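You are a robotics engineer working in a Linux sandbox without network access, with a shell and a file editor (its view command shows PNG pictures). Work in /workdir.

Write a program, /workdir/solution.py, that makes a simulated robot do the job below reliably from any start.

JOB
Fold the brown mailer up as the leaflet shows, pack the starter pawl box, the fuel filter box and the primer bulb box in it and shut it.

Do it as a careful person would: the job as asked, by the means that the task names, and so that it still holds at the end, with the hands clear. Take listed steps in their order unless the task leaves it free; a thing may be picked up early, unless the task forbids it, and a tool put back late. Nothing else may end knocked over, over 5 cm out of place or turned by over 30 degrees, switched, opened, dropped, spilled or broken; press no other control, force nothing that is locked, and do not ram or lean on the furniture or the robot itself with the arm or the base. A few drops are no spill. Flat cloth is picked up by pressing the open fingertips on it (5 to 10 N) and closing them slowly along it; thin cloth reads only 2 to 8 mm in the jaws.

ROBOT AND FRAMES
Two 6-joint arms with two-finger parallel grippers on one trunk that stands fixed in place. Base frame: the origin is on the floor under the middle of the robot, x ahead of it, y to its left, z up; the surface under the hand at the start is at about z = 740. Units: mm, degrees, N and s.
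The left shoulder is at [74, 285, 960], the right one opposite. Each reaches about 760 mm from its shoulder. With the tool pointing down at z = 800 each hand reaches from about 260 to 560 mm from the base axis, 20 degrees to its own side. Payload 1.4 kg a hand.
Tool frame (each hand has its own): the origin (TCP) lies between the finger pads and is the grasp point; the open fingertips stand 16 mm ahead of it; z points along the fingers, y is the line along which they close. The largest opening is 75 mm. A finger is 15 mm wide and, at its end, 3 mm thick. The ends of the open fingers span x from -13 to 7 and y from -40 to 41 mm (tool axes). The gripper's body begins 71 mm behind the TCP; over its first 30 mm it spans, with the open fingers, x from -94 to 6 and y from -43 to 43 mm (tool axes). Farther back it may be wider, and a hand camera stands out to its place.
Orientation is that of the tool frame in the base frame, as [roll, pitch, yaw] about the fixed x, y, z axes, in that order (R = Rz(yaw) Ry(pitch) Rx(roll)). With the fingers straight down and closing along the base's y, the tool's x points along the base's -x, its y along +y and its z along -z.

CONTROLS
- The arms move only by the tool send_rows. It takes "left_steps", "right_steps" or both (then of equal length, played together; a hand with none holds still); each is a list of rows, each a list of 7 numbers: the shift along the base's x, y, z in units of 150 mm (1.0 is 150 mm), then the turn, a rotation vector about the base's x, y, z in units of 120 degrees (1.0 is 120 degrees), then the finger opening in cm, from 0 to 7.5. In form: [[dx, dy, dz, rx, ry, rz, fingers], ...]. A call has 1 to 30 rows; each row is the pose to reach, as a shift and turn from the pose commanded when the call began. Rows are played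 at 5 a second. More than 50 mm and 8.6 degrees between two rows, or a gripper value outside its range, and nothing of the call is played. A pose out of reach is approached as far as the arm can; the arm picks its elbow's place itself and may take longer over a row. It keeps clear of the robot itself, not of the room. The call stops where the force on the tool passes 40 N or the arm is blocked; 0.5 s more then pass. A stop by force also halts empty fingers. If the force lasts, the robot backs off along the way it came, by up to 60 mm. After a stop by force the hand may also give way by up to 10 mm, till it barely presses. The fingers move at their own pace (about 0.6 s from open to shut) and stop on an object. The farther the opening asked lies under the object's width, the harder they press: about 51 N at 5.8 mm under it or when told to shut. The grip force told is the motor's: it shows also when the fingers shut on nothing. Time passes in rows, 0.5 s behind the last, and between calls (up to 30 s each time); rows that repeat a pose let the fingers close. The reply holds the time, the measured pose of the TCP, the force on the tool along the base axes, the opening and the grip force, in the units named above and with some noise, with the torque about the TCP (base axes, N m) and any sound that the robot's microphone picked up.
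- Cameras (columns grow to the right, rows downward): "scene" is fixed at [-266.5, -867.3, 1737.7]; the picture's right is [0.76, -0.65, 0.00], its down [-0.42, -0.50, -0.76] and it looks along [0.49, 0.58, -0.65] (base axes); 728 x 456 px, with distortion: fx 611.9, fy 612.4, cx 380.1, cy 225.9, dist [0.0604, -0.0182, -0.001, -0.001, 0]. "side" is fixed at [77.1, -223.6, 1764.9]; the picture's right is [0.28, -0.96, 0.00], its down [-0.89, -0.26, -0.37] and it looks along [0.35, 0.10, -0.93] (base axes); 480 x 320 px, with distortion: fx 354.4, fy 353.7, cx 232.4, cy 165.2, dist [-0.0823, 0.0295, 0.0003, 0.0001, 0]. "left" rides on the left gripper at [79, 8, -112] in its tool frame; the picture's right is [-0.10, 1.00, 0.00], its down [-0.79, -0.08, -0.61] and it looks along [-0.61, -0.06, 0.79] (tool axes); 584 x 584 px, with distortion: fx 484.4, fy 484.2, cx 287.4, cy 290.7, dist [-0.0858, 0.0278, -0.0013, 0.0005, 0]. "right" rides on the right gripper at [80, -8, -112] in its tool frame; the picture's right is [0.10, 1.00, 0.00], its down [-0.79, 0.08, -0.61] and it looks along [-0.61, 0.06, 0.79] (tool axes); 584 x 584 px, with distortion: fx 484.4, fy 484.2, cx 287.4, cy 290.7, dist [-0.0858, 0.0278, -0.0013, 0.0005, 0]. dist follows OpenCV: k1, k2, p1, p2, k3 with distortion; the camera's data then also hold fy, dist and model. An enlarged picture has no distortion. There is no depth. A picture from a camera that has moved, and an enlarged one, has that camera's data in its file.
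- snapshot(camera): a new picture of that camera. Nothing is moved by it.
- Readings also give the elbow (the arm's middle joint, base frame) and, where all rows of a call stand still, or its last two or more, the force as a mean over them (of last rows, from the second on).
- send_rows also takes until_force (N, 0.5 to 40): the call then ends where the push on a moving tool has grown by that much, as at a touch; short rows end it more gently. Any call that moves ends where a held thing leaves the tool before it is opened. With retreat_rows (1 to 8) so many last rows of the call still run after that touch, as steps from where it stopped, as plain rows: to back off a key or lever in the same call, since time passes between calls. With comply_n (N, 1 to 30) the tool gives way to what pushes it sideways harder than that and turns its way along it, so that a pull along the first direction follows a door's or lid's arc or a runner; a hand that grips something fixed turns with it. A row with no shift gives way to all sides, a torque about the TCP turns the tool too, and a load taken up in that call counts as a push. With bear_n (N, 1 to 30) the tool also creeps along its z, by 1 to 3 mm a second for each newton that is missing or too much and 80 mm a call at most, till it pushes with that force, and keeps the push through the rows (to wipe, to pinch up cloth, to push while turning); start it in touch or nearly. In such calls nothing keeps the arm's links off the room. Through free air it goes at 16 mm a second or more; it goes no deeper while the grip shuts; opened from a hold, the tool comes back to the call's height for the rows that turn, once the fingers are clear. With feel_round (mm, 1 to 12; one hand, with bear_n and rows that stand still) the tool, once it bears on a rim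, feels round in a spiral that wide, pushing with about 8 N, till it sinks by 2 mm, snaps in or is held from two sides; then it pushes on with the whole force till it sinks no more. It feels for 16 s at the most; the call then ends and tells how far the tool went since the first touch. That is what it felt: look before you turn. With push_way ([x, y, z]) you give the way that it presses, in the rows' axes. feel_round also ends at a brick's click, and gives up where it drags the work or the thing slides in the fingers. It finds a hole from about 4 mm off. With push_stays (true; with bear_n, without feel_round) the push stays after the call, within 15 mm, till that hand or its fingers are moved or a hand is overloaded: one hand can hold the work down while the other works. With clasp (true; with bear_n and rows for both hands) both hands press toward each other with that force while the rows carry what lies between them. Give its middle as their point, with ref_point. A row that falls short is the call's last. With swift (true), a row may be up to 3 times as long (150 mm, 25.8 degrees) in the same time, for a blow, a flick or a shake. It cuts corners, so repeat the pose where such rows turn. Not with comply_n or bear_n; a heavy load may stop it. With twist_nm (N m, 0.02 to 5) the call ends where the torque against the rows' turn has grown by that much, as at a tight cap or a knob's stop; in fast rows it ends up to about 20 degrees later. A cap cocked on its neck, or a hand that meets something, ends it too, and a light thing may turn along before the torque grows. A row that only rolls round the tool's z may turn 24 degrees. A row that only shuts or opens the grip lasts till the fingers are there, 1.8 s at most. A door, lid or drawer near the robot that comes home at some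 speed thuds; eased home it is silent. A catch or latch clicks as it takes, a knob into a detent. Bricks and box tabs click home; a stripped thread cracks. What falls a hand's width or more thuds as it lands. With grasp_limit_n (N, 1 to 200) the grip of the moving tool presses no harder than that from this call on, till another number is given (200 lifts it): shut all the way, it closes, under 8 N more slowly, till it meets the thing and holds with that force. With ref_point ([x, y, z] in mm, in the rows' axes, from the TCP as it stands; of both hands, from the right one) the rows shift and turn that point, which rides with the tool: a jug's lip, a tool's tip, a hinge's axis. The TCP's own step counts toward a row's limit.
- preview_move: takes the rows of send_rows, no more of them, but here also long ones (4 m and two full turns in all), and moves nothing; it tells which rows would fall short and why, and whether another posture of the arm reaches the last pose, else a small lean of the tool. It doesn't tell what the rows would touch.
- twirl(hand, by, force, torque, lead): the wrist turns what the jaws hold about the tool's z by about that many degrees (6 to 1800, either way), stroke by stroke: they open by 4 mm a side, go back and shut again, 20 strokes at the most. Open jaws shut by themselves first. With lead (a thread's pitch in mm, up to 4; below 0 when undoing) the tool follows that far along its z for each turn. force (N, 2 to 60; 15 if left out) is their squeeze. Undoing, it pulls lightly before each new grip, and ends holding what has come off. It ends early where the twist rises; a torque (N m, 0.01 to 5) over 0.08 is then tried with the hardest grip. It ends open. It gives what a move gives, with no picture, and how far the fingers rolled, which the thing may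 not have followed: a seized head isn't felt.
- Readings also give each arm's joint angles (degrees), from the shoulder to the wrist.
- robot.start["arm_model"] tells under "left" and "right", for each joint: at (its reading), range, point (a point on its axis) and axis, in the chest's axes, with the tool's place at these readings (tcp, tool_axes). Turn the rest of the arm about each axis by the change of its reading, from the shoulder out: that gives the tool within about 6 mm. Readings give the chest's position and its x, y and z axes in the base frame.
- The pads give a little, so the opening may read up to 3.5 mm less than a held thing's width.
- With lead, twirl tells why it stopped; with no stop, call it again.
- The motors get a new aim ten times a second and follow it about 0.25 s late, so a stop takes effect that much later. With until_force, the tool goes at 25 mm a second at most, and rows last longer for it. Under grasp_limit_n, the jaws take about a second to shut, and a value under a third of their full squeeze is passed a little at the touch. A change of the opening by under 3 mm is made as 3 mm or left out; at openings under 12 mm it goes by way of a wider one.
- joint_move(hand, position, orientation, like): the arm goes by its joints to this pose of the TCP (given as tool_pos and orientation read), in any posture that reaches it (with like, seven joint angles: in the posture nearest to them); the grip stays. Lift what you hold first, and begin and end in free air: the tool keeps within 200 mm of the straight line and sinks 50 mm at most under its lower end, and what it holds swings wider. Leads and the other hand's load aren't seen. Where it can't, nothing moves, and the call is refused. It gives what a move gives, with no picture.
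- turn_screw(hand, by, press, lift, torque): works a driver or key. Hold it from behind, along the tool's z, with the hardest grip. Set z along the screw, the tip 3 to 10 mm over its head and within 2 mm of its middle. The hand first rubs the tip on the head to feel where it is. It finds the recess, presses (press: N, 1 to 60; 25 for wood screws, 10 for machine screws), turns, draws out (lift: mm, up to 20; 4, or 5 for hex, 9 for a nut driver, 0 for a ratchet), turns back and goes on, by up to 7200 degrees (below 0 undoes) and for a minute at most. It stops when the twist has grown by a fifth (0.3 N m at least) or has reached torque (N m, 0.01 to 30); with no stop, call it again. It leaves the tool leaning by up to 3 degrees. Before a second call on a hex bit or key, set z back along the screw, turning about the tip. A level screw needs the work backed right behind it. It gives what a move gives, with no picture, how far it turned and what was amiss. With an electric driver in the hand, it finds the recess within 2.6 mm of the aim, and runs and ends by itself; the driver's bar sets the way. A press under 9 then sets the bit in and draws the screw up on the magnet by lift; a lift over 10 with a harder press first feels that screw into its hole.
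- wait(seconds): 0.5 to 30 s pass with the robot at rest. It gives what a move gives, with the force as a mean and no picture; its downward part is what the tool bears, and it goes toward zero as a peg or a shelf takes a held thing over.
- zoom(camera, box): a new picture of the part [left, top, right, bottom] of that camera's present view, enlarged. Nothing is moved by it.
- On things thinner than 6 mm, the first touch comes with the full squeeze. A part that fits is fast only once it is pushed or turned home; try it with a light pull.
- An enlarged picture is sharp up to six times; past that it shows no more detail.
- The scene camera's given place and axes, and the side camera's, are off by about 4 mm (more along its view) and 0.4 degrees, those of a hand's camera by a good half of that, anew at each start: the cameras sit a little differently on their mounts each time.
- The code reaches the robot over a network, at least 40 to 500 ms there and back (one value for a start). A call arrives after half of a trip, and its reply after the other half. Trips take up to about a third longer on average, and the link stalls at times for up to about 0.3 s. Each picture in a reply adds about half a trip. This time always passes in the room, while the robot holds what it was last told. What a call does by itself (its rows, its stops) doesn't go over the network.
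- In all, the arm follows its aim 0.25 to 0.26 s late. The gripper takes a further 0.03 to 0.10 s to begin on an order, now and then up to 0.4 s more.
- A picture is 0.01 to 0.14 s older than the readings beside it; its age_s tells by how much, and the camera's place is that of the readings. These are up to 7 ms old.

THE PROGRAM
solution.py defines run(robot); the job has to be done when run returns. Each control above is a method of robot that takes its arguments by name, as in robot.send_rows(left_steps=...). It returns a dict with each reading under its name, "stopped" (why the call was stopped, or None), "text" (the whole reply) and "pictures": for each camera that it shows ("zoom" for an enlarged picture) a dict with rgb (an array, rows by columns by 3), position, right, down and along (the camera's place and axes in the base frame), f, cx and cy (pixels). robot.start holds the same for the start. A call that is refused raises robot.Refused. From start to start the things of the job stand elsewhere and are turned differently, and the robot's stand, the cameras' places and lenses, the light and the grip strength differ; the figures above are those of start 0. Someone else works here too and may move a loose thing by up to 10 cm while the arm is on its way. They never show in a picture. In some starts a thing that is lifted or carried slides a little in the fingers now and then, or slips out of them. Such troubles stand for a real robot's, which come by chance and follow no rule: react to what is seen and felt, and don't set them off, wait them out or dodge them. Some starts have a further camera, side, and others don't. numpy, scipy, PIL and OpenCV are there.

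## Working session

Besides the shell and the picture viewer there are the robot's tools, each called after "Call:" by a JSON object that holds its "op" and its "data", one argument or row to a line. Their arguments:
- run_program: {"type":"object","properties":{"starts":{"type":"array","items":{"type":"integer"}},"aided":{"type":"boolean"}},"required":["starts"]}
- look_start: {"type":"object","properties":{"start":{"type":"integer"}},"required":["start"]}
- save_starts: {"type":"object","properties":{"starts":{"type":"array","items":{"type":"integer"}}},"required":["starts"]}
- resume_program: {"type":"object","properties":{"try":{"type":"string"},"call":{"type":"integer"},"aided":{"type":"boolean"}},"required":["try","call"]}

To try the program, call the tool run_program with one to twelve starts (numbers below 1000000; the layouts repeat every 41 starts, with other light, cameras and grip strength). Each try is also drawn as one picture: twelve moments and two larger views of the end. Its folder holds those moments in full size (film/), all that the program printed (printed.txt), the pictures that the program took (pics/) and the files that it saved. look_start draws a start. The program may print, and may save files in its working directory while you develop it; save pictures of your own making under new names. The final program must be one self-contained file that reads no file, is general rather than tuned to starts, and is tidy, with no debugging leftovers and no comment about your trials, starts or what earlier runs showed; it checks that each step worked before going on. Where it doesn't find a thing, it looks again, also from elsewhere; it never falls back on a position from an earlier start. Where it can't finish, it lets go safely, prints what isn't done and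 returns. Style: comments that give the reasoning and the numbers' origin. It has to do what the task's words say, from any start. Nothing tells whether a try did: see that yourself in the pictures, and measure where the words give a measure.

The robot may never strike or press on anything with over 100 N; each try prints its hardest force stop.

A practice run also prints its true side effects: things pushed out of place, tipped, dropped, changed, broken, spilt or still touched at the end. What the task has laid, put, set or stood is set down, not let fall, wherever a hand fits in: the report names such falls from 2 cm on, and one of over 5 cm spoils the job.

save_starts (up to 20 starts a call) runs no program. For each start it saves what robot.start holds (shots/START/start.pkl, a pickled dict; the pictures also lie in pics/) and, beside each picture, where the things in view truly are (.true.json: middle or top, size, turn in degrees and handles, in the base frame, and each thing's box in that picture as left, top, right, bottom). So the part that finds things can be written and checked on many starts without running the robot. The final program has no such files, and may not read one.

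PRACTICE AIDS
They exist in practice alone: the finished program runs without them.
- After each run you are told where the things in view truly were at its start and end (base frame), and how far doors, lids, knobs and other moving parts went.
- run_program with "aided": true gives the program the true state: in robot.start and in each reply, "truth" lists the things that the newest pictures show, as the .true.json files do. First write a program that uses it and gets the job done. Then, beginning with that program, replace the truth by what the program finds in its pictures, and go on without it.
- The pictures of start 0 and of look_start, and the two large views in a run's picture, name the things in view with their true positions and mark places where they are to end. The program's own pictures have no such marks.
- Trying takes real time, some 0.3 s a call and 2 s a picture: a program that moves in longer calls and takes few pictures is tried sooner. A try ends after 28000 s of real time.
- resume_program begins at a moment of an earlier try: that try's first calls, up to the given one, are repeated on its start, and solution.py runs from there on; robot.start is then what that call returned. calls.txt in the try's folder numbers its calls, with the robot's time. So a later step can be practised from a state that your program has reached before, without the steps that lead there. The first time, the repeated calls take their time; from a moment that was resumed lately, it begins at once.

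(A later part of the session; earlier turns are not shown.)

```bash
cd /workdir && cat src/c_card.py src/f_job.py
```

```text
# ---------------------------------------------------------------- the mailer's shape

# Mailer frame: origin under the middle of the floor panel, u to the right, v to the back, z up. Outlines and creases
# were measured in pictures of the flat blank. Each entry: parent, a point of the crease, the way the panel extends
# from it, and its outline.
THICK = 3.0
MID = THICK / 2


def mirrored(half):
    return half + [(-u, v) for u, v in half[::-1] if u]


def panel_table():
    table = {
        "floor": (None, (0, 0), (0, 0), [(98.3, -56.6), (98.3, 56.6), (-98.3, 56.6), (-98.3, -56.6)]),
        "front": ("floor", (0, -56.5), (0, -1), mirrored([(0, -108.5), (5.3, -110), (9.2, -113.8), (10.7, -119.2), (95.1, -119.2), (95.1, -56.6)])),
        "back": ("floor", (0, 56.5), (0, 1), mirrored([(95.1, 56.6), (95.1, 119.6)])),
        "lid": ("back", (0, 119.6), (0, 1), mirrored([(87.6, 119.6), (87.6, 229.2)])),
        "tuck": ("lid", (0, 229.2), (0, 1), mirrored([(82.5, 229.2), (82.5, 264.2), (81.2, 272.2), (76.3, 279.4), (68.8, 284.1), (61.3, 285.5)])),
    }
    for s, tag in ((1, "R"), (-1, "L")):
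        def add(name, parent, crease, outline):
            points = [(s * u, v) for u, v in outline]
            table[name + tag] = (parent, (s * crease, 0), (s, 0), points if s > 0 else points[::-1])

        ear = [(95.1, 59.8), (143.3, 59.8), (146.8, 63.6), (146.8, 101.2), (122.2, 115.2), (95.1, 117.5)]
        inner = [(168.2, -53.4), (228.7, -50.7), (228.7, -40.5), (231.4, -38.6), (231.4, -20.4), (228.7, -18.6)]
        add("outer", "floor", 98.3, [(98.3, -56.8), (103.3, -57.7), (161.2, -57.7), (161.2, 57.7), (103.3, 57.7), (98.3, 56.8)])
        add("top", "outer" + tag, 161.2, [(161.2, -53.7), (168.2, -53.4), (168.2, 53.4), (161.2, 53.7)])
        add("inner", "top" + tag, 168.2, inner + [(u, -v) for u, v in inner[::-1]])
        add("backear", "back", 94.9, ear)
        add("frontear", "front", 94.9, [(u, -v) for u, v in ear[::-1]])
        add("wing", "lid", 87.0, [(87.6, 122.2), (95.3, 123.3), (105.3, 127.7), (114.5, 134.2), (123.1, 142.8), (132, 154.4),
                                  (140.8, 168.7), (140.8, 203.2), (87.6, 222.2)])
    return table


def panel_points(outline, spacing):
    """Points along a panel's border and all over it, on its middle plane."""
    outline = np.array(outline, np.float32)
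    border = [np.linspace(a, b, int(np.linalg.norm(b - a) / spacing) + 2) for a, b in zip(outline, np.roll(outline, -1, 0))]
    grid = np.mgrid[-235:235:spacing, -120:290:spacing].reshape(2, -1).T
    points = np.vstack(border + [p for p in grid if cv2.pointPolygonTest(outline, tuple(map(float, p)), False) > 0])
    return np.c_[points, np.full(len(points), MID)]


PANELS = panel_table()
PANEL_POINTS = {name: panel_points(panel[3], 8) for name, panel in PANELS.items()}


class Mailer:
    """Where the mailer lies and how far each crease is bent."""

    def __init__(self, x, y, yaw, angles=None):
        self.x, self.y, self.yaw = x, y, yaw
        self.angles = dict.fromkeys(PANELS, 0.0) | (angles or {})
        self.axes = turn(UP, yaw)

    def at(self, u, v, z=0.0):
        return np.array([self.x, self.y, BENCH]) + self.axes @ [u, v, z]

    def way(self, u, v, z=0.0):
        return self.axes @ [u, v, z]

    def local(self, P):
        return (np.asarray(P, float) - self.at(0, 0)) @ self.axes

    def frames(self):
        """For each panel the turn and shift that take its flat (u, v, z) to the room."""
        out = {}
        for name, (parent, crease, outward, _) in PANELS.items():
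            if parent is None:
                out[name] = self.axes, self.at(0, 0)
                continue
            R, t = out[parent]
            bend = turn([outward[1], -outward[0], 0], self.angles[name])
            pivot = np.array([*crease, MID])
            out[name] = R @ bend, t + R @ (pivot - bend @ pivot)
        return out

    def points(self):
        return np.vstack([PANEL_POINTS[name] @ R.T + shift for name, (R, shift) in self.frames().items()])


# ---------------------------------------------------------------- the job

POKE = 4.0  # the opening for pushing: nearly shut, but with no squeeze that could nip the card
TOUCH = 5.0  # from the middle of the fingertips to the middle plane of a panel that they push


def leaning(way, degrees, camera):
    """Tool axes for a hand that leans from its fingertips toward `way`, with its camera on the side `camera`."""
    return tool_axes(-cosd(degrees) * UP - sind(degrees) * unit(way), x=camera)


class Crease:
    """A panel's crease. Places are given by how far out from it they are and how far above the parent's outer face."""

    def __init__(self, mailer, panel, aside=0.0):
        parent, point, outward, _ = PANELS[panel]
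        R, shift = mailer.frames()[parent]
        self.out, self.up, self.along = R @ [*outward, 0], R[:, 2], R @ [abs(outward[1]), abs(outward[0]), 0]
        self.origin = shift + R @ [*point, 0] + aside * self.along

    def leaning(self, degrees):
        """Tool axes for a hand that leans outward, square to the crease, with its camera toward the robot."""
        return leaning(self.out, degrees, self.along * np.sign(self.along @ BACKWARD))

    def at(self, out, up):
        return self.origin + self.way(out, up)

    def way(self, out, up):
        return out * self.out + up * self.up

    def polar(self, radius, angle, behind=0.0):
        """A point on the panel when bent by `angle`, or `behind` its middle plane on the outer side."""
        return self.at(0, MID) + self.turned(radius, behind, angle)

    def turned(self, radial, behind, angle):
        return self.way(radial * cosd(angle) + behind * sind(angle), radial * sind(angle) - behind * cosd(angle))

    def angle_at(self, P, behind=0.0):
        """How far the panel is bent when it touches P."""
        d = P - self.at(0, MID)
        out, up = d @ self.out, d @ self.up
        return wrap(np.degrees(np.arctan2(up, out) + np.arcsin(behind / max(np.hypot(out, up), 10))) - 90) + 90


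class Job:
    def __init__(self, robot):
        self.rig = Rig(robot)
        self.mailer = None
        self.samples, self.boxes = [], {}

    def rest(self, name):
        side = self.rig.arms[name].side
        return Step([250, 430 * side, BENCH + 200], leaning([-1, 0, 0], 10, [-1, -.3 * side, 0]), OPEN)

    def park(self, *names):
        for name in names:
            self.travel(name, self.rest(name))

    def room(self, name, opening):
        """A function that tells how much room (mm) the arm has at given joint angles."""
        arm, other = self.rig.arms[name], self.rig.arms["left" if name == "right" else "right"]
        things = cKDTree(np.vstack([self.mailer.points()] + [box.points() for box in self.boxes.values()]))
        others, sizes = map(np.concatenate, zip(*(arm_balls(other.side, q, other.gap) for q in (other.q, other.aim))))

        def room(q):
            centres, radii = arm_balls(arm.side, q + arm.model.zero, opening)
            centres = centres + arm.model.pose(q)[0] - chain(arm.side, q + arm.model.zero)[0]
            apart = np.linalg.norm(centres[:, None] - others, axis=2) - sizes - 15
            free = np.minimum(np.minimum(things.query(centres)[0], centres[:, 2] - BENCH), apart.min(1))
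            return min((free - radii).min(), body_clearance(arm.side, q) + 5)
        return room

    def travel(self, name, step):
        """Go through free air to `step`, by the shortest of a few routes that keeps clear of everything known."""
        arm = self.rig.arms[name]
        ends = self.rig.leg(name, step)
        room = self.room(name, max(end.opening for end in ends))
        first, last = (self.rig.solve(name, end.P, end.R) for end in ends)

        def detours(end):
            steps = [Step(end.P + shift, end.R, end.opening) for up in (0, 45, 100, 170)
                     for shift in ([0, 0, up], [-60, 0, up], [0, 90 * arm.side, up], [-90, 120 * arm.side, up])]
            return [(s, q) for s in steps for q in [arm.model.joints(s.P, s.R)] if margin(q) > 0]

        def least(a, b, enough=20.0):
            """The least room on a leg; near the route's ends no more is asked than they have themselves."""
            count = int(np.degrees(abs(b - a).max()) / 4) + 2
            return min(min(room(q), enough) - min(enough, *(r + 1.5 * np.degrees(abs(q - end).max()) for r, end in tight))
                       for q in np.linspace(a, b, count))

        tight = [(room(q), q) for q in (first, last)]
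        starts, goals = ([(s, q, least(q, end)) for s, q in detours(e)] for e, end in zip(ends, (first, last)))
        routes = sorted(((a, b) for a in starts for b in goals), key=lambda r: np.abs(np.diff([first, r[0][1], r[1][1], last], axis=0)).max(1).sum()
                        + 1e-4 * np.linalg.norm([r[0][0].P - ends[0].P, r[1][0].P - ends[1].P]))
        best = -np.inf, [ends[1]]
        for a, b in routes:
            score = min(a[2], b[2])
            if score > best[0]:
                score = min(score, least(a[1], b[1]))
                best = max(best, (score, [s for s, end in zip((a[0], b[0]), ends) if any(s.P != end.P)] + [ends[1]]), key=lambda r: r[0])
            if best[0] > -2:
                break
        self.log('travel', name, best[0], len(best[1]), [r for r, q in tight])
        self.rig.move(**{name: best[1]}, by_joints=True, speed=40)

    def hand_view(self, name):
        arm = self.rig.arms[name]
        view = View(self.rig.robot.snapshot(camera=name)["pictures"][name])
        view.hide_own_fingers(*arm.read_pose, arm.gap)
        return view

    def survey_poses(self, name, count):
        """Hand poses that look at the flat blank and differ as much as can be in their joint angles."""
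        arm, m = self.rig.arms[name], self.mailer
        random = np.random.default_rng(0)
        found = []
        for _ in range(4000):
            P = m.at(random.uniform(-200, 200), random.uniform(-150, 230), random.uniform(55, 150))
            heading = np.radians(random.uniform(-120, 120) - 30 * arm.side)
            R = tool_axes([random.uniform(-.2, 1), -arm.side * random.uniform(-.3, 1.3), -1], x=[-np.cos(heading), -np.sin(heading), 0])
            camera, sight = P + R @ [80, 0, -128], R @ [-.61, 0, .79]
            body = P + np.array([[-94, 43, -87], [-94, -43, -87], [105, 0, -128], [-44, 0, -200]]) @ R.T
            if sight[2] > -.7 or body[:, 0].min() < 200 or body[:, 2].min() < BENCH + 80 or np.linalg.norm((body - m.at(0, 0))[:, :2], axis=1).max() > 300:
                continue
            seen = ((np.c_[BORDER, np.zeros(len(BORDER))][::20] - m.local(camera)) @ m.axes.T) @ np.stack([R @ [-.79, 0, -.61], R[:, 1], sight], 1)
            seen = seen[:, :2] / seen[:, 2:]
            seen = seen[(seen[:, 0] > -.55) & (seen[:, 0] < -.08) & (abs(seen[:, 1]) < .55)]
            q = arm.model.joints(P, R)
            if len(seen) >= 22 and seen.std(0).min() > .09 and margin(q) > 5 and (P[1] - m.y) * arm.side > -80:
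                found.append((q, Step(P, R, OPEN)))
            if len(found) == 80:
                break
        joints = np.array([q for q, _ in found]) / np.radians([20, 20, 25, 30, 25, 70])
        chosen = [int(np.linalg.norm(joints - joints.mean(0), axis=1).argmin())]
        while len(chosen) < min(count, len(found)):
            chosen.append(int(np.linalg.norm(joints[:, None] - joints[chosen], axis=2).min(1).argmax()))
        return [found[i][1] for i in sorted(chosen, key=lambda i: joints[i, 5])]

    def survey(self, spread=(6, 6, .6)):
        """Look at the flat blank from many hand poses and learn from it where the hands truly are."""
        for name in HANDS:
            arm = self.rig.arms[name]
            for step in self.survey_poses(name, 8):
                self.rig.move(**{name: step}, by_joints=True, speed=35, pause=1)
                view = self.hand_view(name)
                fit = camera_over_blank(view, self.mailer)
                if fit is not None:
                    self.samples.append(Sample(arm, view, fit, fingertip_rays(view, *arm.read_pose, arm.gap)))
            self.park(name)
        self.mailer, misfit = calibrate(self.rig.arms, self.samples, self.mailer, spread)
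        print("survey", [s.name[0] for s in self.samples], misfit)

    def best_axes(self, name, places, choices):
        """Of several tool orientations, the one that keeps the arm farthest from its limits at all the places."""
        model = self.rig.arms[name].model
        return max(choices, key=lambda R: min(margin(model.joints(P, R)) for P in places))
```

```bash
cd /workdir && cat src/g_fold.py; cat /tmp/e.py
```

```text
    # ------------------------------------------------------------ basic moves on the card

    def approach(self, name, P, R, opening, height=60.0, finger=0):
        """Come over P through free air and down to just above it."""
        self.travel(name, Step(P + height * UP, R, opening, finger=finger))
        self.rig.move(**{name: Step(P + 10 * UP, finger=finger)})
        self.rig.settle(name)

    def hold(self, name, P, R, push, opening=POKE, height=90.0):
        """Come down on P and keep pressing there, so that the mailer stays put."""
        self.approach(name, P, R, opening, height)
        self.rig.move(**{name: [Step(P), Step(P, push=push)]}, speed=12, pause=1)

    def crack(self, name, crease, radius, top, squeeze, lift):
        """Bend a flat flap up by friction, so that it keeps a gap to the bench. Tells the angle it got to.

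        One finger stands on the bench and presses its pad against the flap's cut edge. The pad must be nearly
        upright to meet the 3 mm edge at its foot; a lean of 4 degrees just keeps the other finger off the card.
        """
        rig, arm = self.rig, self.rig.arms[name]
        R = crease.leaning(4)
        outer = np.sign(R[:, 1] @ crease.out)
        self.approach(name, crease.at(radius + 12, 0), R, 70, 40, outer)
        rig.move(**{name: [Step(crease.at(radius + 12, 0), push=-3 * UP, finger=outer),
                           Step(crease.at(radius, 0), push=crease.way(-squeeze, -4), finger=outer)]}, speed=8, pause=1)
        self.note('edge', name)
        best = 0.0
        for angle in np.arange(5, top + 25, 5):
            rig.move(**{name: Step(crease.polar(radius, angle, 1), push=crease.turned(-squeeze, -lift * min(1, .17 + angle / 15), angle), finger=outer)}, speed=10)
            P, R = arm.pose()
            tip = P + outer * arm.gap / 2 * R[:, 1]
            reached, held = crease.angle_at(tip, 1), np.linalg.norm(tip - crease.at(0, MID)) > radius - 14
            self.note(f'crack {angle} {reached:.0f} r{np.linalg.norm(tip - crease.at(0, MID)):.1f}', name)
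            best = max(best, reached) if held else best
            if reached > top or not held:
                break
        if held:
            rig.move(**{name: [Step(crease.polar(radius, reached, 1), finger=outer), Step(crease.polar(radius + 20, reached), finger=outer)]})
        else:
            rig.move(**{name: [Step(tip + 25 * UP, finger=outer), Step(crease.at(radius + 12, (tip - crease.origin) @ UP + 30), finger=outer)]})
        return best

    def get_under(self, name, crease, radius, depth, top, squeeze, lift):
        """Bring the shut fingertips `depth` under a flap that lies on the bench."""
        rig = self.rig
        for attempt in range(4):
            if self.crack(name, crease, radius, top, squeeze, lift) < top - 6 and attempt % 2 == 0:
                continue
            rig.move(**{name: [Step(crease.at(radius + 24, 50), crease.leaning(52), 0), Step(crease.at(radius + 17, 12))]})
            rig.move(**{name: [Step(crease.at(radius + 15, 2), push=-2 * UP), Step(crease.at(radius - depth, 2), push=crease.way(-3, -2))]}, speed=10)
            self.note('under', name)
            if rig.miss(name) @ crease.out < depth - 1:
                return
            rig.move(**{name: [Step(crease.at(radius + 15, 3)), Step(crease.at(radius + 20, 40))]})
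        raise Trouble("a flap could not be lifted off the bench")

    def sweep(self, name, crease, path, moment, most=14.0):
        """Push a panel round its crease. `path` lists radius, angle and tool axes.

        The arm is soft, so each step is sent with the force that the last one turned out to need.
        """
        rig, arm = self.rig, self.rig.arms[name]
        for radius, angle, R in path:
            normal = crease.turned(0, -1, angle)
            rig.move(**{name: Step(crease.polar(radius, angle, TOUCH), R, push=moment / radius * normal)}, speed=14)
            lag = -rig.miss(name) @ normal
            self.note(f'sweep {radius:.0f} {angle:.0f} M{moment:.0f} lag {lag:.1f} at {crease.angle_at(arm.pose()[0], TOUCH):.0f}', name)
            moment = np.clip(moment + .7 * lag / arm.give(normal) * radius, 0, most * radius)
        return crease.angle_at(arm.pose()[0], TOUCH)

    def pinch_pose(self, mailer, aside, camera):
        """Fingertips astride the standing front wall, 28 mm down from its top."""
        crease = Crease(mailer, "front", aside)
        angle = mailer.angles["front"]
        return crease.polar(35, angle), leaning(crease.out, 90 - angle, camera * crease.along)

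    def carry(self, goal):
        """Take the mailer by its front wall and slide it toward `goal`, as far as one hold allows."""
        rig, m = self.rig, self.mailer
        change = np.array([goal.x - m.x, goal.y - m.y, wrap(goal.yaw - m.yaw)])
        stages = [Mailer(*([m.x, m.y, m.yaw] + f * change), m.angles) for f in np.linspace(0, 1, 11)]

        def merit(choice):
            arm, room = rig.arms[choice[0]], []
            for stage in stages:
                q = arm.model.joints(*self.pinch_pose(stage, *choice[1:]))
                if margin(q) < 6 or body_clearance(arm.side, q) < 12 or (stage.at(0, -1) - stage.at(0, 0))[1] * arm.side < -.75:
                    break
                room.append(margin(q))
            return len(room), min(room, default=0)

        choice = max(((name, aside, camera) for name in HANDS for aside in (-45, 45) for camera in (-1, 1)), key=merit)
        name, count = choice[0], merit(choice)[0]
        poses = [self.pinch_pose(stage, *choice[1:]) for stage in stages[:count]]
        P, R = poses[0]
        self.travel(name, Step(P + 50 * UP, R, 40))
        rig.move(**{name: Step(P)})
        rig.settle(name)
        rig.move(**{name: Step(opening=0)}, grasp_limit_n=25, pause=4)
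        self.note(f'pinched {choice} {count}', name)
        rig.move(**{name: [Step(P + 3 * UP, R) for P, R in poses]}, speed=18)
        rig.settle(name)
        self.note('carried', name)
        self.mailer = stages[count - 1]
        rig.move(**{name: Step(opening=30)}, pause=1)
        rig.move(**{name: Step(poses[-1][0] + 70 * UP)})
        self.park(name)
        return count == len(stages)

    def lift_off(self, name):
        P = self.rig.arms[name].step.P
        self.rig.move(**{name: [Step(P), Step(P + 100 * UP)]})

    def pinch(self, name, start, hold, squeeze):
        """Come astride a standing panel along the fingers, shut them on it, lead it to `hold` and press there."""
        rig = self.rig
        self.travel(name, Step(start.P - 60 * start.R[:, 2], start.R, start.opening))
        rig.move(**{name: start})
        rig.move(**{name: Step(opening=0)}, grasp_limit_n=squeeze, pause=3)
        self.note('pinched', name)
        rig.move(**{name: [Step(hold.P, hold.R), hold]}, speed=14)
        self.note('holding', name)

    def let_go(self, name, opening=OPEN):
        step = self.rig.arms[name].step
        self.rig.move(**{name: [Step(step.P), Step(opening=opening), Step(), Step(), Step(step.P - 70 * step.R[:, 2])]})

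    def hold_wall(self, name):
        """Hold the mailer by its front wall, near the hand's own end; that also stands the wall upright."""
        m, s = self.mailer, -self.rig.arms[name].side
        P, R = m.at(s * 65, -56.5, 32), leaning(m.way(s, 0), 15, m.way(s, 0))
        self.pinch(name, Step(P + m.way(0, -4), R, 50), Step(P, R, push=-12 * UP), 40)
        m.angles["front"] = 90

    def hold_lid(self, name):
        """Hold the mailer by the upper corner of its lid and press down through it, the back wall nearly upright."""
        m, s = self.mailer, -self.rig.arms[name].side

        def corner(back, **options):
            crease = Crease(Mailer(m.x, m.y, m.yaw, m.angles | {"back": back}), "lid", s * 68)
            angle, aside = m.angles["lid"], s * crease.along
            return Step(crease.polar(80, angle), tool_axes(-crease.turned(1, 0, angle) - 1.2 * aside, x=aside), **options)

        self.pinch(name, corner(m.angles["back"], opening=OPEN), corner(87, push=-10 * UP), 40)
        m.angles["back"] = 87

    def stand_front(self, name):
        """Push the front wall upright; its worn crease then keeps it within a few degrees of that."""
        m, s = self.mailer, -self.rig.arms[name].side
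        crease = Crease(m, "front", s * 70)
        self.travel(name, Step(crease.polar(42, 45, 10) + 25 * UP + m.way(0, -20), self.side_axes(name, 40, 50), 0))
        self.rig.move(**{name: [Step(crease.polar(42, 45, 8)), Step(crease.polar(42, 70, 8)), Step(crease.polar(42, 89, 7), push=crease.turned(0, -1.5, 90))]}, speed=14)
        self.note('nudged', name)
        self.rig.move(**{name: Step(crease.polar(48, 55, 8))})
        m.angles["front"] = 84

    def side_axes(self, name, lean, forward):
        """Tool axes that lean out to the hand's own side of the mailer, turned by `forward` toward its front."""
        m, s = self.mailer, -self.rig.arms[name].side
        return leaning(m.way(s * cosd(forward), -sind(forward)), lean, m.way(-s * sind(forward), -cosd(forward)))

    def fold_ear(self, name, wall):
        """Push an ear round until it nearly lies against its wall; it springs back to about a right angle."""
        rig, m = self.rig, self.mailer
        ear = wall + "ear" + ("R" if name == "right" else "L")
        crease = Crease(m, ear, 73 if wall == "back" else -84)
        lean, forward = (50, [10, 20, 55]) if wall == "back" else (40, [0, 5, 10])
        path = [Step(crease.polar(38, a, 8), self.side_axes(name, lean, np.interp(a, [0, 70, 165], forward)), push=crease.turned(0, -f, a))
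                for a, f in ((-15, 0), (10, 2), (35, 3), (60, 2.5), (85, 2), (110, 1.6), (135, 1.6), (158, 1.8))]
        start = crease.at(40, -28) + 6 * UP
        self.travel(name, Step(start + 45 * crease.out + 15 * UP, path[0].R, 0))
        rig.move(**{name: Step(start)})
        self.note('start', name)
        for step in path:
            rig.move(**{name: step}, speed=12)
            self.note(f'{ear} {crease.angle_at(rig.arms[name].pose()[0], 8):.0f}', name)
        rig.move(**{name: [Step(crease.polar(40, 140, 8)), Step(crease.polar(40, 130, 8) + 55 * UP), Step(m.at(-rig.arms[name].side * 170, -20, 110))]})
        m.angles[ear] = 86
        self.note('done', name)

    def scoop(self, name, crease, radius, squeeze, lift):
        """Lift a flat flap by friction on its cut edge, and lean the finger until it slips underneath."""
        rig, arm = self.rig, self.rig.arms[name]
        R = crease.leaning(4)
        outer = np.sign(R[:, 1] @ crease.out)
        self.approach(name, crease.at(radius + 12, 0), R, 70, 40, outer)
        rig.move(**{name: [Step(crease.at(radius + 12, 0), push=-3 * UP, finger=outer),
                           Step(crease.at(radius, 0), push=crease.way(-squeeze, -4), finger=outer)]}, speed=8, pause=1)
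        self.note('edge', name)
        for angle, lean, depth, share in ((5, 4, 0, 1), (10, 8, 1, 1), (15, 20, 4, .9), (20, 35, 12, .6), (26, 50, 22, .3)):
            rig.move(**{name: Step(crease.polar(radius - depth, angle, 1), crease.leaning(lean), finger=outer,
                                   push=crease.turned(-squeeze * share, -lift * min(1, .17 + angle / 15), angle))}, speed=14)
            self.note(f'scoop {angle}', name)
        return outer

    def raise_side(self, name):
        rig, tag = self.rig, "R" if name == "right" else "L"
        crease = Crease(self.mailer, "outer" + tag)
        outer = self.scoop(name, crease, 130.4, 6, 2)
        rig.move(**{name: [Step(crease.polar(104, a, 1), crease.leaning(52), push=crease.turned(0, -1.5, a), finger=outer) for a in (40, 55, 70, 85)]}, speed=20)
        self.note('up', name)
        rig.move(**{name: [Step(crease.polar(r, a, 1), finger=outer) for r, a in ((105, 65), (115, 42), (160, 36))]}, speed=25)
        self.mailer.angles["outer" + tag] = 44
        self.note('back', name)

    def roll_side(self, name):
        rig, tag = self.rig, "R" if name == "right" else "L"
        crease = Crease(self.mailer, "outer" + tag, -24)

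        def axes(lean):
            return crease.leaning(lean) @ turn([0, 1, 0], -22)

        inner = -np.sign(axes(0)[:, 1] @ crease.out)
        self.travel(name, Step(crease.polar(155, 28, 1), axes(48), 30, finger=inner))
        rig.move(**{name: [Step(crease.polar(108, a, 2), push=crease.turned(0, -f, a), finger=inner) for a, f in ((36, 0), (55, 1), (72, 1), (90, 1))]})
        self.note('up', name)
        for angle, lean, radius, force in ((110, 45, 42, 2.5), (130, 45, 42, 3), (150, 42, 40, 3), (180, 30, 40, 3), (205, 15, 40, 3), (230, 3, 40, 3), (255, 0, 38, 2)):
            strip = min(180, angle)
            tip = crease.polar(63, 90) + crease.turned(7, 0, strip) + crease.turned(radius, 2, angle)
            opening = min(OPEN, (3 - (tip - crease.origin) @ crease.out) / cosd(lean)) if angle > 140 else 40
            rig.move(**{name: Step(tip, axes(lean), opening, crease.turned(0, -force, angle), inner)}, speed=12)
            self.note(f'roll {angle}', name)
        rig.move(**{name: Step(crease.at(-3.5, 28), opening=0)}, grasp_limit_n=40, pause=4)
        self.note('pinched', name)
        rig.move(**{name: Step(opening=30)}, pause=2)
        self.note('released', name)
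        rig.move(**{name: Step(crease.at(-3.5, 28) + 80 * UP)})
        self.mailer.angles.update({"outer" + tag: 90, "top" + tag: 90, "inner" + tag: 90})
def experiment(robot,j,g,m):
    j.hold_ear('left'); robot.snapshot(camera='left')
    j.roll_side('right'); robot.snapshot(camera='right')
    j.park('right'); j.let_go('left'); j.park('left'); look(j,'end')
    dump(j,'sideR')
```

```bash
cd /workdir && cat src/d_cam.py; cat dev/clear.py dev/dry.py dev/show.sh dev/mont.py dev/e_scoop.py dev/e_roll.py dev/load.py
```

```text
# ---------------------------------------------------------------- cameras

class View:
    """One picture with its camera."""

    def __init__(self, picture):
        self.rgb = picture["rgb"]
        self.K = np.array([[picture["f"], 0, picture["cx"]], [0, picture.get("fy", picture["f"]), picture["cy"]], [0, 0, 1.0]])
        self.dist = np.array(picture.get("dist", [0] * 5), float)
        U, _, Vt = np.linalg.svd(np.array([picture["right"], picture["down"], picture["along"]], float).T)
        self.C, self.R = np.array(picture["position"], float), U @ Vt
        self.smooth = cv2.GaussianBlur(self.rgb.astype(np.float32), (0, 0), 0.8)
        self.hidden = np.zeros(self.rgb.shape[:2], bool)

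    def project(self, X):
        c = (np.asarray(X, float) - self.C) @ self.R
        depth = np.maximum(c[..., 2], 1.0)
        x, y = c[..., 0] / depth, c[..., 1] / depth
        k1, k2, p1, p2, k3 = self.dist
        r2 = np.minimum(x * x + y * y, 1.5)
        gain = 1 + r2 * (k1 + r2 * (k2 + r2 * k3))
        x, y = x * gain + 2 * p1 * x * y + p2 * (r2 + 2 * x * x), y * gain + p1 * (r2 + 2 * y * y) + 2 * p2 * x * y
        return np.stack([self.K[0, 0] * x + self.K[0, 2], self.K[1, 1] * y + self.K[1, 2]], -1)

    def rays(self, pixels):
        """Viewing directions in the camera's own axes."""
        flat = cv2.undistortPointsIter(np.asarray(pixels, float).reshape(-1, 1, 2), self.K, self.dist, None, None, (3, 20, 1e-6))
        return np.c_[flat.reshape(-1, 2), np.ones(len(flat))]

    def hide_own_fingers(self, P, R, opening):
        mask = np.zeros(self.hidden.shape, np.uint8)
        for s in (-1, 1):
            corners = [(x, s * (opening / 2 + y), z) for x, thick, z in ((6, 3, 0), (-4, 3, 0), (7, 28, -72), (-60, 20, -72)) for y in (0, thick)]
            cv2.fillConvexPoly(mask, cv2.convexHull(self.project(P + np.array(corners) @ R.T).astype(np.int32)), 1)
        mask[int(.76 * len(mask)):] = 1  # the fingers' rail
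        self.hidden |= cv2.dilate(mask, np.ones((17, 17), np.uint8)) > 0


def card_outline(view):
    """Sub-pixel points on the border of the brown card, with their outward normals."""
    f = view.smooth
    warmth = f[..., 0] - f[..., 2]
    chroma = warmth / (f.sum(2) + 30)
    likely = (chroma > 0.12) & (f[..., 0] > 70) & ~view.hidden
    if likely.sum() < 200:
        return np.zeros((0, 2)), np.zeros((0, 2))
    level = np.median(warmth[likely])
    card = ((chroma > 0.6 * np.median(chroma[likely])) & (warmth > 0.4 * level)).astype(np.uint8)
    loops = [c[:, 0] for c in cv2.findContours(card, cv2.RETR_LIST, cv2.CHAIN_APPROX_NONE)[0] if len(c) > 15]
    if not loops:
        return np.zeros((0, 2)), np.zeros((0, 2))
    x, y = np.vstack(loops).T
    soft = cv2.GaussianBlur(warmth, (0, 0), 1.0)
    slope = np.c_[cv2.Sobel(soft, cv2.CV_32F, 1, 0)[y, x], cv2.Sobel(soft, cv2.CV_32F, 0, 1)[y, x]] / 8
    steep = np.linalg.norm(slope, axis=1)
    height, width = warmth.shape
    keep = (steep > level * 0.06) & (x > 4) & (y > 4) & (x < width - 5) & (y < height - 5) & ~view.hidden[y, x]
    pixels, normals = np.c_[x, y][keep].astype(np.float32), -slope[keep] / steep[keep, None]
    if not keep.any():
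        return pixels, normals
    offsets = np.arange(-3, 3.01, 0.5, dtype=np.float32)
    probe = pixels[:, None] + offsets[None, :, None] * normals[:, None]
    fall = np.maximum(-np.diff(cv2.remap(f[..., 0], probe[..., 0], probe[..., 1], cv2.INTER_LINEAR)), 0) ** 3 + 1e-6
    return pixels + ((fall @ (offsets[:-1] + .25)) / fall.sum(1))[:, None] * normals, normals


def flat_border():
    """Points and outward normals all round the flat blank and its four slots."""
    shapes = [np.array(p[3], np.float32) for p in PANELS.values()]
    slots = [np.array([(88.9, 17.9), (88.9, 41.4), (93.5, 41.4), (93.5, 17.9)], np.float32)[::su * sv] * np.float32([su, sv])
             for su in (1, -1) for sv in (1, -1)]
    points, normals = [], []
    for k, loop in enumerate(shapes + slots):
        for a, b in zip(loop, np.roll(loop, -1, 0)):
            count = max(1, int(np.linalg.norm(b - a) * 2))
            normal = unit([b[1] - a[1], a[0] - b[0]])
            for p in a + (np.arange(count)[:, None] + .5) / count * (b - a):
                beyond = tuple(map(float, p + 0.7 * normal))
                if k >= len(shapes) or all(cv2.pointPolygonTest(s, beyond, False) < 0 for s in shapes):
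                    points.append(p)
                    normals.append(normal)
    return np.array(points), np.array(normals)


BORDER, BORDER_NORMALS = flat_border()
BORDER_TREE = cKDTree(np.hstack([BORDER, 6 * BORDER_NORMALS]))
AHEAD = np.array([0, 0, 150.0])  # a camera's place is expressed at this point before it, where the fingers work


def camera_over_blank(view, mailer, spread=(15, 5)):
    """Pose of the camera in the flat blank's frame, from the blank's outline; None if it does not fit."""
    pixels, normals = card_outline(view)
    if len(pixels) < 100:
        return None
    rays, beside = view.rays(pixels), view.rays(pixels + np.c_[-normals[:, 1], normals[:, 0]])
    C0, R0 = mailer.local(view.C), mailer.axes.T @ view.R
    prior = np.diag(np.repeat([spread[0], np.radians(spread[1])], 3) ** -2.0)

    def pose(x):
        R = Rotation.from_rotvec(x[3:]).as_matrix() @ R0
        return C0 + (R0 - R) @ AHEAD + x[:3], R

    def on_card(x, r):
        C, R = pose(x)
        d = r @ R.T
        depth = (THICK - C[2]) / np.minimum(d[:, 2], -1e-3)
        return C[:2] + depth[:, None] * d[:, :2], depth

    x = np.zeros(6)
    typical = np.median(on_card(x, rays)[1])
    grain = max(1.0, typical / view.K[0, 0] / .6)
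    for scale in (25, 15, 10, 6, 4, 2, 1, .6, .5, .5):
        scale = max(scale, grain / 2)
        a, depth = on_card(x, rays)
        along = on_card(x, beside)[0] - a
        outward = np.c_[-along[:, 1], along[:, 0]] / np.linalg.norm(along, axis=1)[:, None]
        i = BORDER_TREE.query(np.hstack([a, 6 * outward]))[1]
        ok = (depth < 3 * typical) & ((outward * BORDER_NORMALS[i]).sum(1) > .7) & (np.linalg.norm(a - BORDER[i], axis=1) < 3 * scale + 1)
        if ok.sum() < 60:
            return None
        i, near = i[ok], min(typical, 200 * grain) / depth[ok]

        def gaps(x):
            return ((on_card(x, rays[ok])[0] - BORDER[i]) * BORDER_NORMALS[i]).sum(1) * near

        e = gaps(x)
        weight = 1 / np.hypot(scale, e) / 3
        J = np.stack([(gaps(x + 1e-5 * d) - e) / 1e-5 for d in np.eye(6)], 1) * weight[:, None]
        information = J.T @ J + prior
        x = x - np.linalg.solve(information, J.T @ (e * weight) + prior @ x)
    close = abs(e) < grain
    if close.sum() < 200 or np.sqrt(np.mean(np.minimum(abs(e) / grain, 1) ** 2)) > .42:
        return None
    return (*pose(x), np.linalg.inv(information))


def fingertip_rays(view, P, R, opening):
    """Viewing directions of the two open fingers' points, dark against the card; None where they don't stand out."""
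    brightness = view.smooth.max(2)
    found = []
    for s in (-1, 1):
        x0, y0 = (view.project(P + R @ [5, s * (opening / 2 + 1.6), 0]) - [30, 28]).astype(int)
        window = brightness[y0:y0 + 70, x0:x0 + 60]
        light, dark = np.median(window[:12]), np.percentile(window[45:], 10)
        if light < 1.7 * dark or window[:12].min() < 0.75 * light:
            return None
        _, labels, stats, _ = cv2.connectedComponentsWithStats((window < (light + dark) / 2).astype(np.uint8))
        finger = labels == 1 + stats[1:, 4].argmax()
        top = np.flatnonzero(finger.sum(1) >= 3)[0]
        if top > 55:
            return None
        found.append([x0 + np.flatnonzero(finger[top + 2]).mean(), y0 + top])
    return view.rays(found)


class Sample:
    """One calibration picture: the arm's readings and what its camera saw."""

    def __init__(self, arm, view, fit, tips):
        P, R = chain(arm.side, arm.q)[:2]
        self.name, self.q, self.way, self.torques = arm.name, arm.q, arm.moved, weight_torques(arm.side, arm.q)
        self.mount = R.T @ (view.C - P), R.T @ view.R
        self.C, self.R, covariance = fit
        # what the model cannot explain: about 0.7 mm and 0.2 degrees
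        self.whiten = np.linalg.inv(np.linalg.cholesky(covariance + np.diag(np.repeat([.7, np.radians(.2)], 3) ** 2)))
        self.tips, self.opening = tips, arm.gap


def camera_pose(model, q, way, mount, torques=None):
    P, R = model.pose(q, way, torques)
    return P + R @ (mount[0] + model.camera_shift), R @ model.camera_turn @ mount[1]


def calibrate(arms, samples, mailer, spread=(6, 6, .6)):
    """Fit both arms' models and the blank's place to the samples. Gives the blank and each sample's misfit."""
    n = len(ArmModel.MEAN)

    def unpack(x):
        models = {name: ArmModel(arms[name].side, ArmModel.MEAN + ArmModel.SPREAD * x[k * n:k * n + n]) for k, name in enumerate(HANDS)}
        return models, Mailer(*(np.array([mailer.x, mailer.y, mailer.yaw]) + x[-3:] * spread))

    def misfits(x):
        models, blank = unpack(x)
        out = []
        for s in samples:
            model = models[s.name]
            C, R = camera_pose(model, s.q, s.way, s.mount, s.torques)
            R = blank.axes.T @ R
            pose = s.whiten @ np.r_[blank.local(C) - s.C + (R - s.R) @ AHEAD, rotvec(R @ s.R.T)]
            tips = np.zeros(4)
            if s.tips is not None:
                points = np.array([[5.7, side * (s.opening / 2 + 1.6), 0] for side in (-1, 1)])
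                seen = (points - s.mount[0] - model.camera_shift) @ model.camera_turn @ s.mount[1]
                tips = (seen[:, :2] - seen[:, 2:] * s.tips[:, :2]).ravel() / .8
            out.append(np.r_[pose, tips])
        return np.array(out)

    start = np.r_[np.concatenate([(arms[name].model.numbers - ArmModel.MEAN) / ArmModel.SPREAD for name in HANDS]), 0, 0, 0]
    x = least_squares(lambda x: np.r_[misfits(x).ravel(), x], start, loss="soft_l1", f_scale=2, ftol=1e-3).x
    models, blank = unpack(x)
    for name in HANDS:
        arms[name].model = models[name]
    return blank, np.linalg.norm(misfits(x)[:, :6], axis=1)
exec(open('/workdir/dev/load.py').read())
def _box(x,y,z,d=5):
    g=np.stack(np.meshgrid(*[np.linspace(a,b,max(2,int(abs(b-a)/d)+1)) for a,b in (x,y,z)],indexing='ij'),-1)
    m=np.zeros(g.shape[:3],bool); m[[0,-1]]=1; m[:,[0,-1]]=1; m[:,:,[0,-1]]=1; return g[m]
def _cyl(a,b,r):
    a,b=np.array(a,float),np.array(b,float); w=unit(b-a); e=unit(cross(w,[.3,.5,.8])); f=cross(w,e); t=np.radians(np.arange(0,360,15))
    ring=np.cos(t)[:,None]*e+np.sin(t)[:,None]*f
    return np.vstack([p+r*ring for p in np.linspace(a,b,int(np.linalg.norm(b-a)/6)+2)]+[p+k*r*ring for p in(a,b) for k in(0,.35,.7)])
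def _finger():
    out=[]
    for z in np.arange(0,73.1,2):
        lo=np.interp(z,[0,21,40,51,59,63,73],[-6,-23,-41,-56,-76,-96,-96]); th=np.interp(z,[0,20,60,73],[3,6.5,25,26])
        out.append(_box((lo,7),(0,th),(-z,-z),4))
    return np.vstack(out)
FG=_finger()
def hand_points(side,op):
    parts={'f+':FG+[0,op/2,0],'f-':(FG+[0,op/2,0])*[1,-1,1],'rack':_box((-96,8),(-max(40,op/2+26),max(40,op/2+26)),(-86,-74)),'rail':_box((-94,7),(-43,43),(-98,-84)),
      'motor':np.vstack([_cyl((-44,0,-98),(-44,0,-212),29),_box((-95,-73),(-15,15),(-122,-98))]),'cam':np.vstack([_box((73,99),(8*side-13,8*side+13),(-150,-124)),_cyl((-15,0,-135),(80,8*side,-135),5)])}
    return parts
def arm_points(name,P,R,op):
    side=1 if name=='left' else -1; q=inverse(side,np.asarray(P,float),R); parts={k:P+v@R.T for k,v in hand_points(side,op).items()}
    if q is not None:
        _,_,p,a=chain(side,q); parts['j5']=_cyl(p[4],p[4]+100*a[4],31); parts['link']=np.vstack([_cyl(p[3],p[4],33),_cyl(p[3]-45*a[3],p[3]+45*a[3],36)]); parts['fore']=_cyl(p[2],p[3],36)
    return q,parts
def _poly_dist(poly,X):
    poly=np.array(poly,float); a=poly; b=np.roll(poly,-1,0); d=X[:,None]-a; e=b-a
    t=np.clip((d*e).sum(2)/np.maximum((e*e).sum(1),1e-9),0,1); dist=np.linalg.norm(d-t[...,None]*e,axis=2).min(1)
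    c=((a[:,1]>X[:,None,1])!=(b[:,1]>X[:,None,1]))&(X[:,None,0]<a[:,0]+(X[:,None,1]-a[:,1])*e[:,0]/np.where(e[:,1]==0,1e-9,e[:,1]))
    return np.where(c.sum(1)%2==1,0,dist)
def clear(name,P,R,op,m,limit=12,finger=0,skip=(),push=(0,0,0)):
    P=np.asarray(P,float)-finger*op/2*R[:,1]; side=1 if name=='left' else -1
    q,parts=arm_points(name,P,R,op); out=[]
    names=np.concatenate([[k]*len(v) for k,v in parts.items()]); X=np.vstack(list(parts.values()))
    for n,(Rp,t) in m.frames().items():
        if n in skip: continue
        L=(X-t)@Rp; near=abs(L[:,2]-MID)<limit+2
        if not near.any(): continue
        d=np.hypot(_poly_dist(PANELS[n][3],L[near,:2]),np.maximum(abs(L[near,2]-MID)-MID,0)); i=d.argmin()
        if d[i]<limit:
            T=(X[near][d<d[i]+.7]-P)@R; out.append(f"{n}:{d[i]:.0f}({names[near][i]} x{T[:,0].mean():.0f} z{T[:,2].max():.0f}..{T[:,2].min():.0f})")
    far=np.linalg.norm(X-P,axis=1)>40+op/2; low=X[far,2].min()-BENCH
    if low<limit: out.append(f"bench:{low:.0f}")
    if q is None: return 'UNREACH '+' '.join(out)
    c=posed(name,P,R,op,push)[1]
    return f"m{margin(q):.0f}/{margin(c):.0f} b{body_clearance(side,c):.0f} "+' '.join(out)
def between(l,r):
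    A=np.vstack(list(arm_points('left',*l[:3])[1].values())); B=np.vstack(list(arm_points('right',*r[:3])[1].values()))
    a,b=posed('left',*l),posed('right',*r)
    return f"arms {cKDTree(A).query(B)[0].min():.0f} cmd {armgap(a[1],a[2],b[1],b[2],False):.0f}" if a and b else 'unreach'
# dry.py run-prefix : plays solution.py on a kinematic stand-in, from the last reply of that run
import sys,pickle,glob,os,runpy,numpy as np,copy
from scipy.spatial.transform import Rotation
os.makedirs('/tmp/dry',exist_ok=True); d=sorted(glob.glob(f'/workdir/runs/{sys.argv[1]}*'))[0]
L=pickle.load(open(d+'/rec.pkl','rb')); os.chdir('/tmp/dry'); open('log.txt','w')
G=runpy.run_path('/workdir/solution.py')
last=[r for n,k,r in L if 'left_tool_pos' in r][-1]
pics={}
for n,k,r in L: pics.update(r.get('pictures',{}))
base=pickle.load(open('/workdir/shots/2/start.pkl','rb'))['pictures']
class Fake:
    class Refused(Exception): pass
    def __init__(s):
        s.r=dict(last,stopped=None,text='',pictures={**base,**pics,'zoom':base['scene']}); s.start=s.r; s.n=0; s.t0=s.r['clock']
        s.cmd={}
        if 'STATE' in G:
            j=G['restore'](s,G['STATE'])
            for n,a in j.rig.arms.items():
                P,R=G['chain'](a.side,a.aim)[:2]; s.cmd[n]=(P-16*R[:,2],R)
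    def out(s,dt):
        s.r=dict(s.r,clock=s.r['clock']+dt); s.n+=1
        for n,(P,R) in s.cmd.items(): s.r[n+'_tool_pos']=list(P); s.r[n+'_orientation']=list(Rotation.from_matrix(R).as_euler('xyz',degrees=True))
        return dict(s.r)
    def joint_move(s,hand,position,orientation,like=None):
        s.cmd[hand]=np.array(position),Rotation.from_euler('xyz',orientation,degrees=True).as_matrix(); return s.out(3)
    def send_rows(s,**k):
        for n in('left','right'):
            if n+'_steps' in k:
                rows=k[n+'_steps']; r=np.array(rows[-1]); P,R=s.cmd[n]; s.cmd[n]=P+150*r[:3],Rotation.from_rotvec(np.radians(120*r[3:6])).as_matrix()@R; s.r[n+'_opening']=r[6]*10
        return s.out(.8+.2*len(rows))
    def wait(s,seconds): return s.out(seconds+.3)
    def snapshot(s,**k): return s.out(.4)
    zoom=snapshot
f=Fake(); G['run'](f); t=open('log.txt').read()
print(t if len(sys.argv)>2 else '\n'.join(l for l in t.split('\n') if ' miss [' not in l)); print('calls',f.n,'time',round(f.r['clock']-f.t0))
#!/bin/bash
d=$(ls -dt /workdir/runs/* | head -1); echo $d; date; cat $d/log.txt 2>/dev/null | sed -E 's/ (RT|RI|Rw|Lw|LT|LI|RO|LO|T|L|LBe|RBe)=-?[01]\.[0-9]//g; s/, 74[12]\]/]/; s/ t0//; s/\[ +/[/g; s/  +/ /g' | grep -v "${1:-zzzz}"
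tail -5 $d/printed.txt
import sys,glob,cv2,numpy as np,os
# usage: mont.py run cols width [pattern|indices]
run=sys.argv[1]
if run=='last': run=sorted(glob.glob('/workdir/runs/*'),key=os.path.getmtime)[-1]
else: run=sorted(glob.glob(f'/workdir/runs/{run}*'))[0]
cols=int(sys.argv[2]); W=int(sys.argv[3])
fs=sorted(glob.glob(run+'/pics/*.png'))
fs=[f for f in fs if not os.path.basename(f).startswith('000')]
for a in sys.argv[4:]:
    if a=='film': fs=sorted(glob.glob(run+'/film/*.png'))
    elif ':' in a: fs=fs[slice(*[int(x) if x else None for x in a.split(':')])]
    elif a[0].isdigit(): fs=[fs[int(x)] for x in a.split(',') if x]
    else: fs=[f for f in fs if any(x in os.path.basename(f) for x in a.split(','))]
ims=[]
for f in fs:
    im=cv2.imread(f); im=cv2.resize(im,(W,int(im.shape[0]*W/im.shape[1])),interpolation=cv2.INTER_AREA)
    cv2.putText(im,os.path.basename(f)[:-4],(3,14),0,0.5,(0,255,255),1); ims.append(im)
rows=[]
for i in range(0,len(ims),cols):
    r=ims[i:i+cols]; H=max(x.shape[0] for x in r)
    r=[np.pad(x,((0,H-x.shape[0]),(0,0),(0,0))) for x in r]+[np.zeros((H,W,3),np.uint8)]*(cols-len(r))
    rows.append(np.hstack(r))
cv2.imwrite('/tmp/m.png',np.vstack(rows)); print(run,len(ims))
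def nudge(j,name):
    rig,m=j.rig,j.mailer; s=-rig.arms[name].side
    c=Crease(m,"back",s*108)
    R=lambda a: j.side_axes(name,58,8)
    j.travel(name,Step(c.polar(105,45,8)+m.way(s*45,0,10),R(45),0))
    rig.move(**{name:[Step(c.polar(105,45,8)),Step(c.polar(105,68,8),R(68)),Step(c.polar(105,89,8),R(89),push=c.turned(0,-1,90))]},speed=20)
    say(j,'nudged back',name)
    rig.move(**{name:[Step(c.polar(105,76,8)),Step(c.polar(105,76,8)+m.way(s*70,0,10))]})
    say(j,'left',name); m.angles.update(back=78)
    c=Crease(m,'front',s*80); R=j.side_axes(name,40,50)
    j.travel(name,Step(c.polar(38,42,10)+m.way(s*25,0,10),R,0))
    rig.move(**{name:[Step(c.polar(38,42,8)),Step(c.polar(38,70,8)),Step(c.polar(38,88,7),push=c.turned(0,-1.5,90))]},speed=12)
    say(j,'nudged front',name)
    rig.move(**{name:[Step(c.polar(38,60,8)),Step(c.polar(38,60,8)+m.way(s*45,0,10))]})
    say(j,'left',name)
    m.angles.update(front=83,back=78)
def scoop(j,name,c,radius,squeeze,lift):
    rig,arm=j.rig,j.rig.arms[name]
    R=c.leaning(4); f=np.sign(R[:,1]@c.out)
    j.approach(name,c.at(radius+12,0),R,70,40,f)
    rig.move(**{name:[Step(c.at(radius+12,0),push=-3*UP,finger=f),Step(c.at(radius,0),push=c.way(-squeeze,-4),finger=f)]},speed=8,pause=1)
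    say(j,'edge',name)
    for a,lean,r,sq in ((5,4,0,1),(10,8,1,1),(15,20,2,1),(19,35,4,.9),(22,50,6,.7),(27,52,16,.4),(32,52,28,.3)):
        rig.move(**{name:Step(c.polar(radius-r,a,1),c.leaning(lean),push=c.turned(-squeeze*sq,-lift*min(1,.17+a/15),a),finger=f)},speed=14)
        P,R=arm.pose(); tip=P+f*arm.gap/2*R[:,1]
        say(j,f'scoop {a} {c.angle_at(tip,1):.0f} r{np.linalg.norm(tip-c.at(0,MID)):.1f}',name)
    for a in (45,60,75,90):
        rig.move(**{name:Step(c.polar(102,a,1),c.leaning(52),push=c.turned(0,-1.5,a),finger=f)},speed=14); say(j,f'up {a}',name)
def experiment(robot,j,g,m):
    nudge(j,'right'); dump(j,'nudged')
    name='right'; c=Crease(m,'outerR',0)
    scoop(j,name,c,130.4,6,2)
    peek(j,j.mailer.at(100,0,30),110); robot.snapshot(camera='right')
    dump(j,'upR')
def experiment(robot,j,g,m):
    name='right'; c=Crease(m,'outerR',0); R=c.leaning(52); f=np.sign(R[:,1]@c.out)
    g.move(right=[Step(c.polar(105,70,1),finger=f),Step(c.polar(110,45,1),finger=f),Step(c.polar(150,40,1),finger=f)]); say(j,'back',name)
    c=Crease(m,'outerR',-12); ax=lambda lean: turn(m.way(1,0),14)@c.leaning(lean)
    g.move(right=[Step(c.polar(150,30,1),ax(48),30,finger=-f),Step(c.polar(108,38,2),finger=-f)]); say(j,'behind',name)
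    g.move(right=[Step(c.polar(108,a,2),push=c.turned(0,-1,a),finger=-f) for a in (55,72,90)]); say(j,'up',name)
    for psi,lean,r,F in ((110,45,42,3),(130,45,42,4),(150,42,40,4),(180,30,40,3),(205,15,40,3),(230,3,40,3),(255,0,38,2)):
        t=min(180,psi); H=np.array([7*cosd(t),64.4+7*sind(t)]); tip=H+r*np.array([cosd(psi),sind(psi)])+2*np.array([sind(psi),-cosd(psi)])
        op=min(75,(4-tip[0])/cosd(lean)) if psi>140 else 40
        g.move(right=Step(c.at(*tip),ax(lean),op,push=c.turned(0,-F,psi),finger=-f),speed=12); say(j,f'roll {psi}',name)
        robot.snapshot(camera='right')
        if psi==205: j.lift_off('left'); j.park('left')
    g.move(right=Step(c.at(-3.5,28),opening=0),grasp_limit_n=40,pause=4); say(j,'pinched',name); robot.snapshot(camera='right')
    g.move(right=Step(opening=40),pause=2); say(j,'released',name); robot.snapshot(camera='right')
    g.move(right=Step(c.at(-3.5,110))); j.park('right'); look(j,'end')
    peek(j,j.mailer.at(100,0,30),110)
    dump(j,'sideR')
import glob,os,builtins
exec(compile(''.join(open(_f).read() for _f in sorted(glob.glob('/workdir/src/*.py'))+['/workdir/dev/harness.py']),'all','exec'))
print=builtins.print
```

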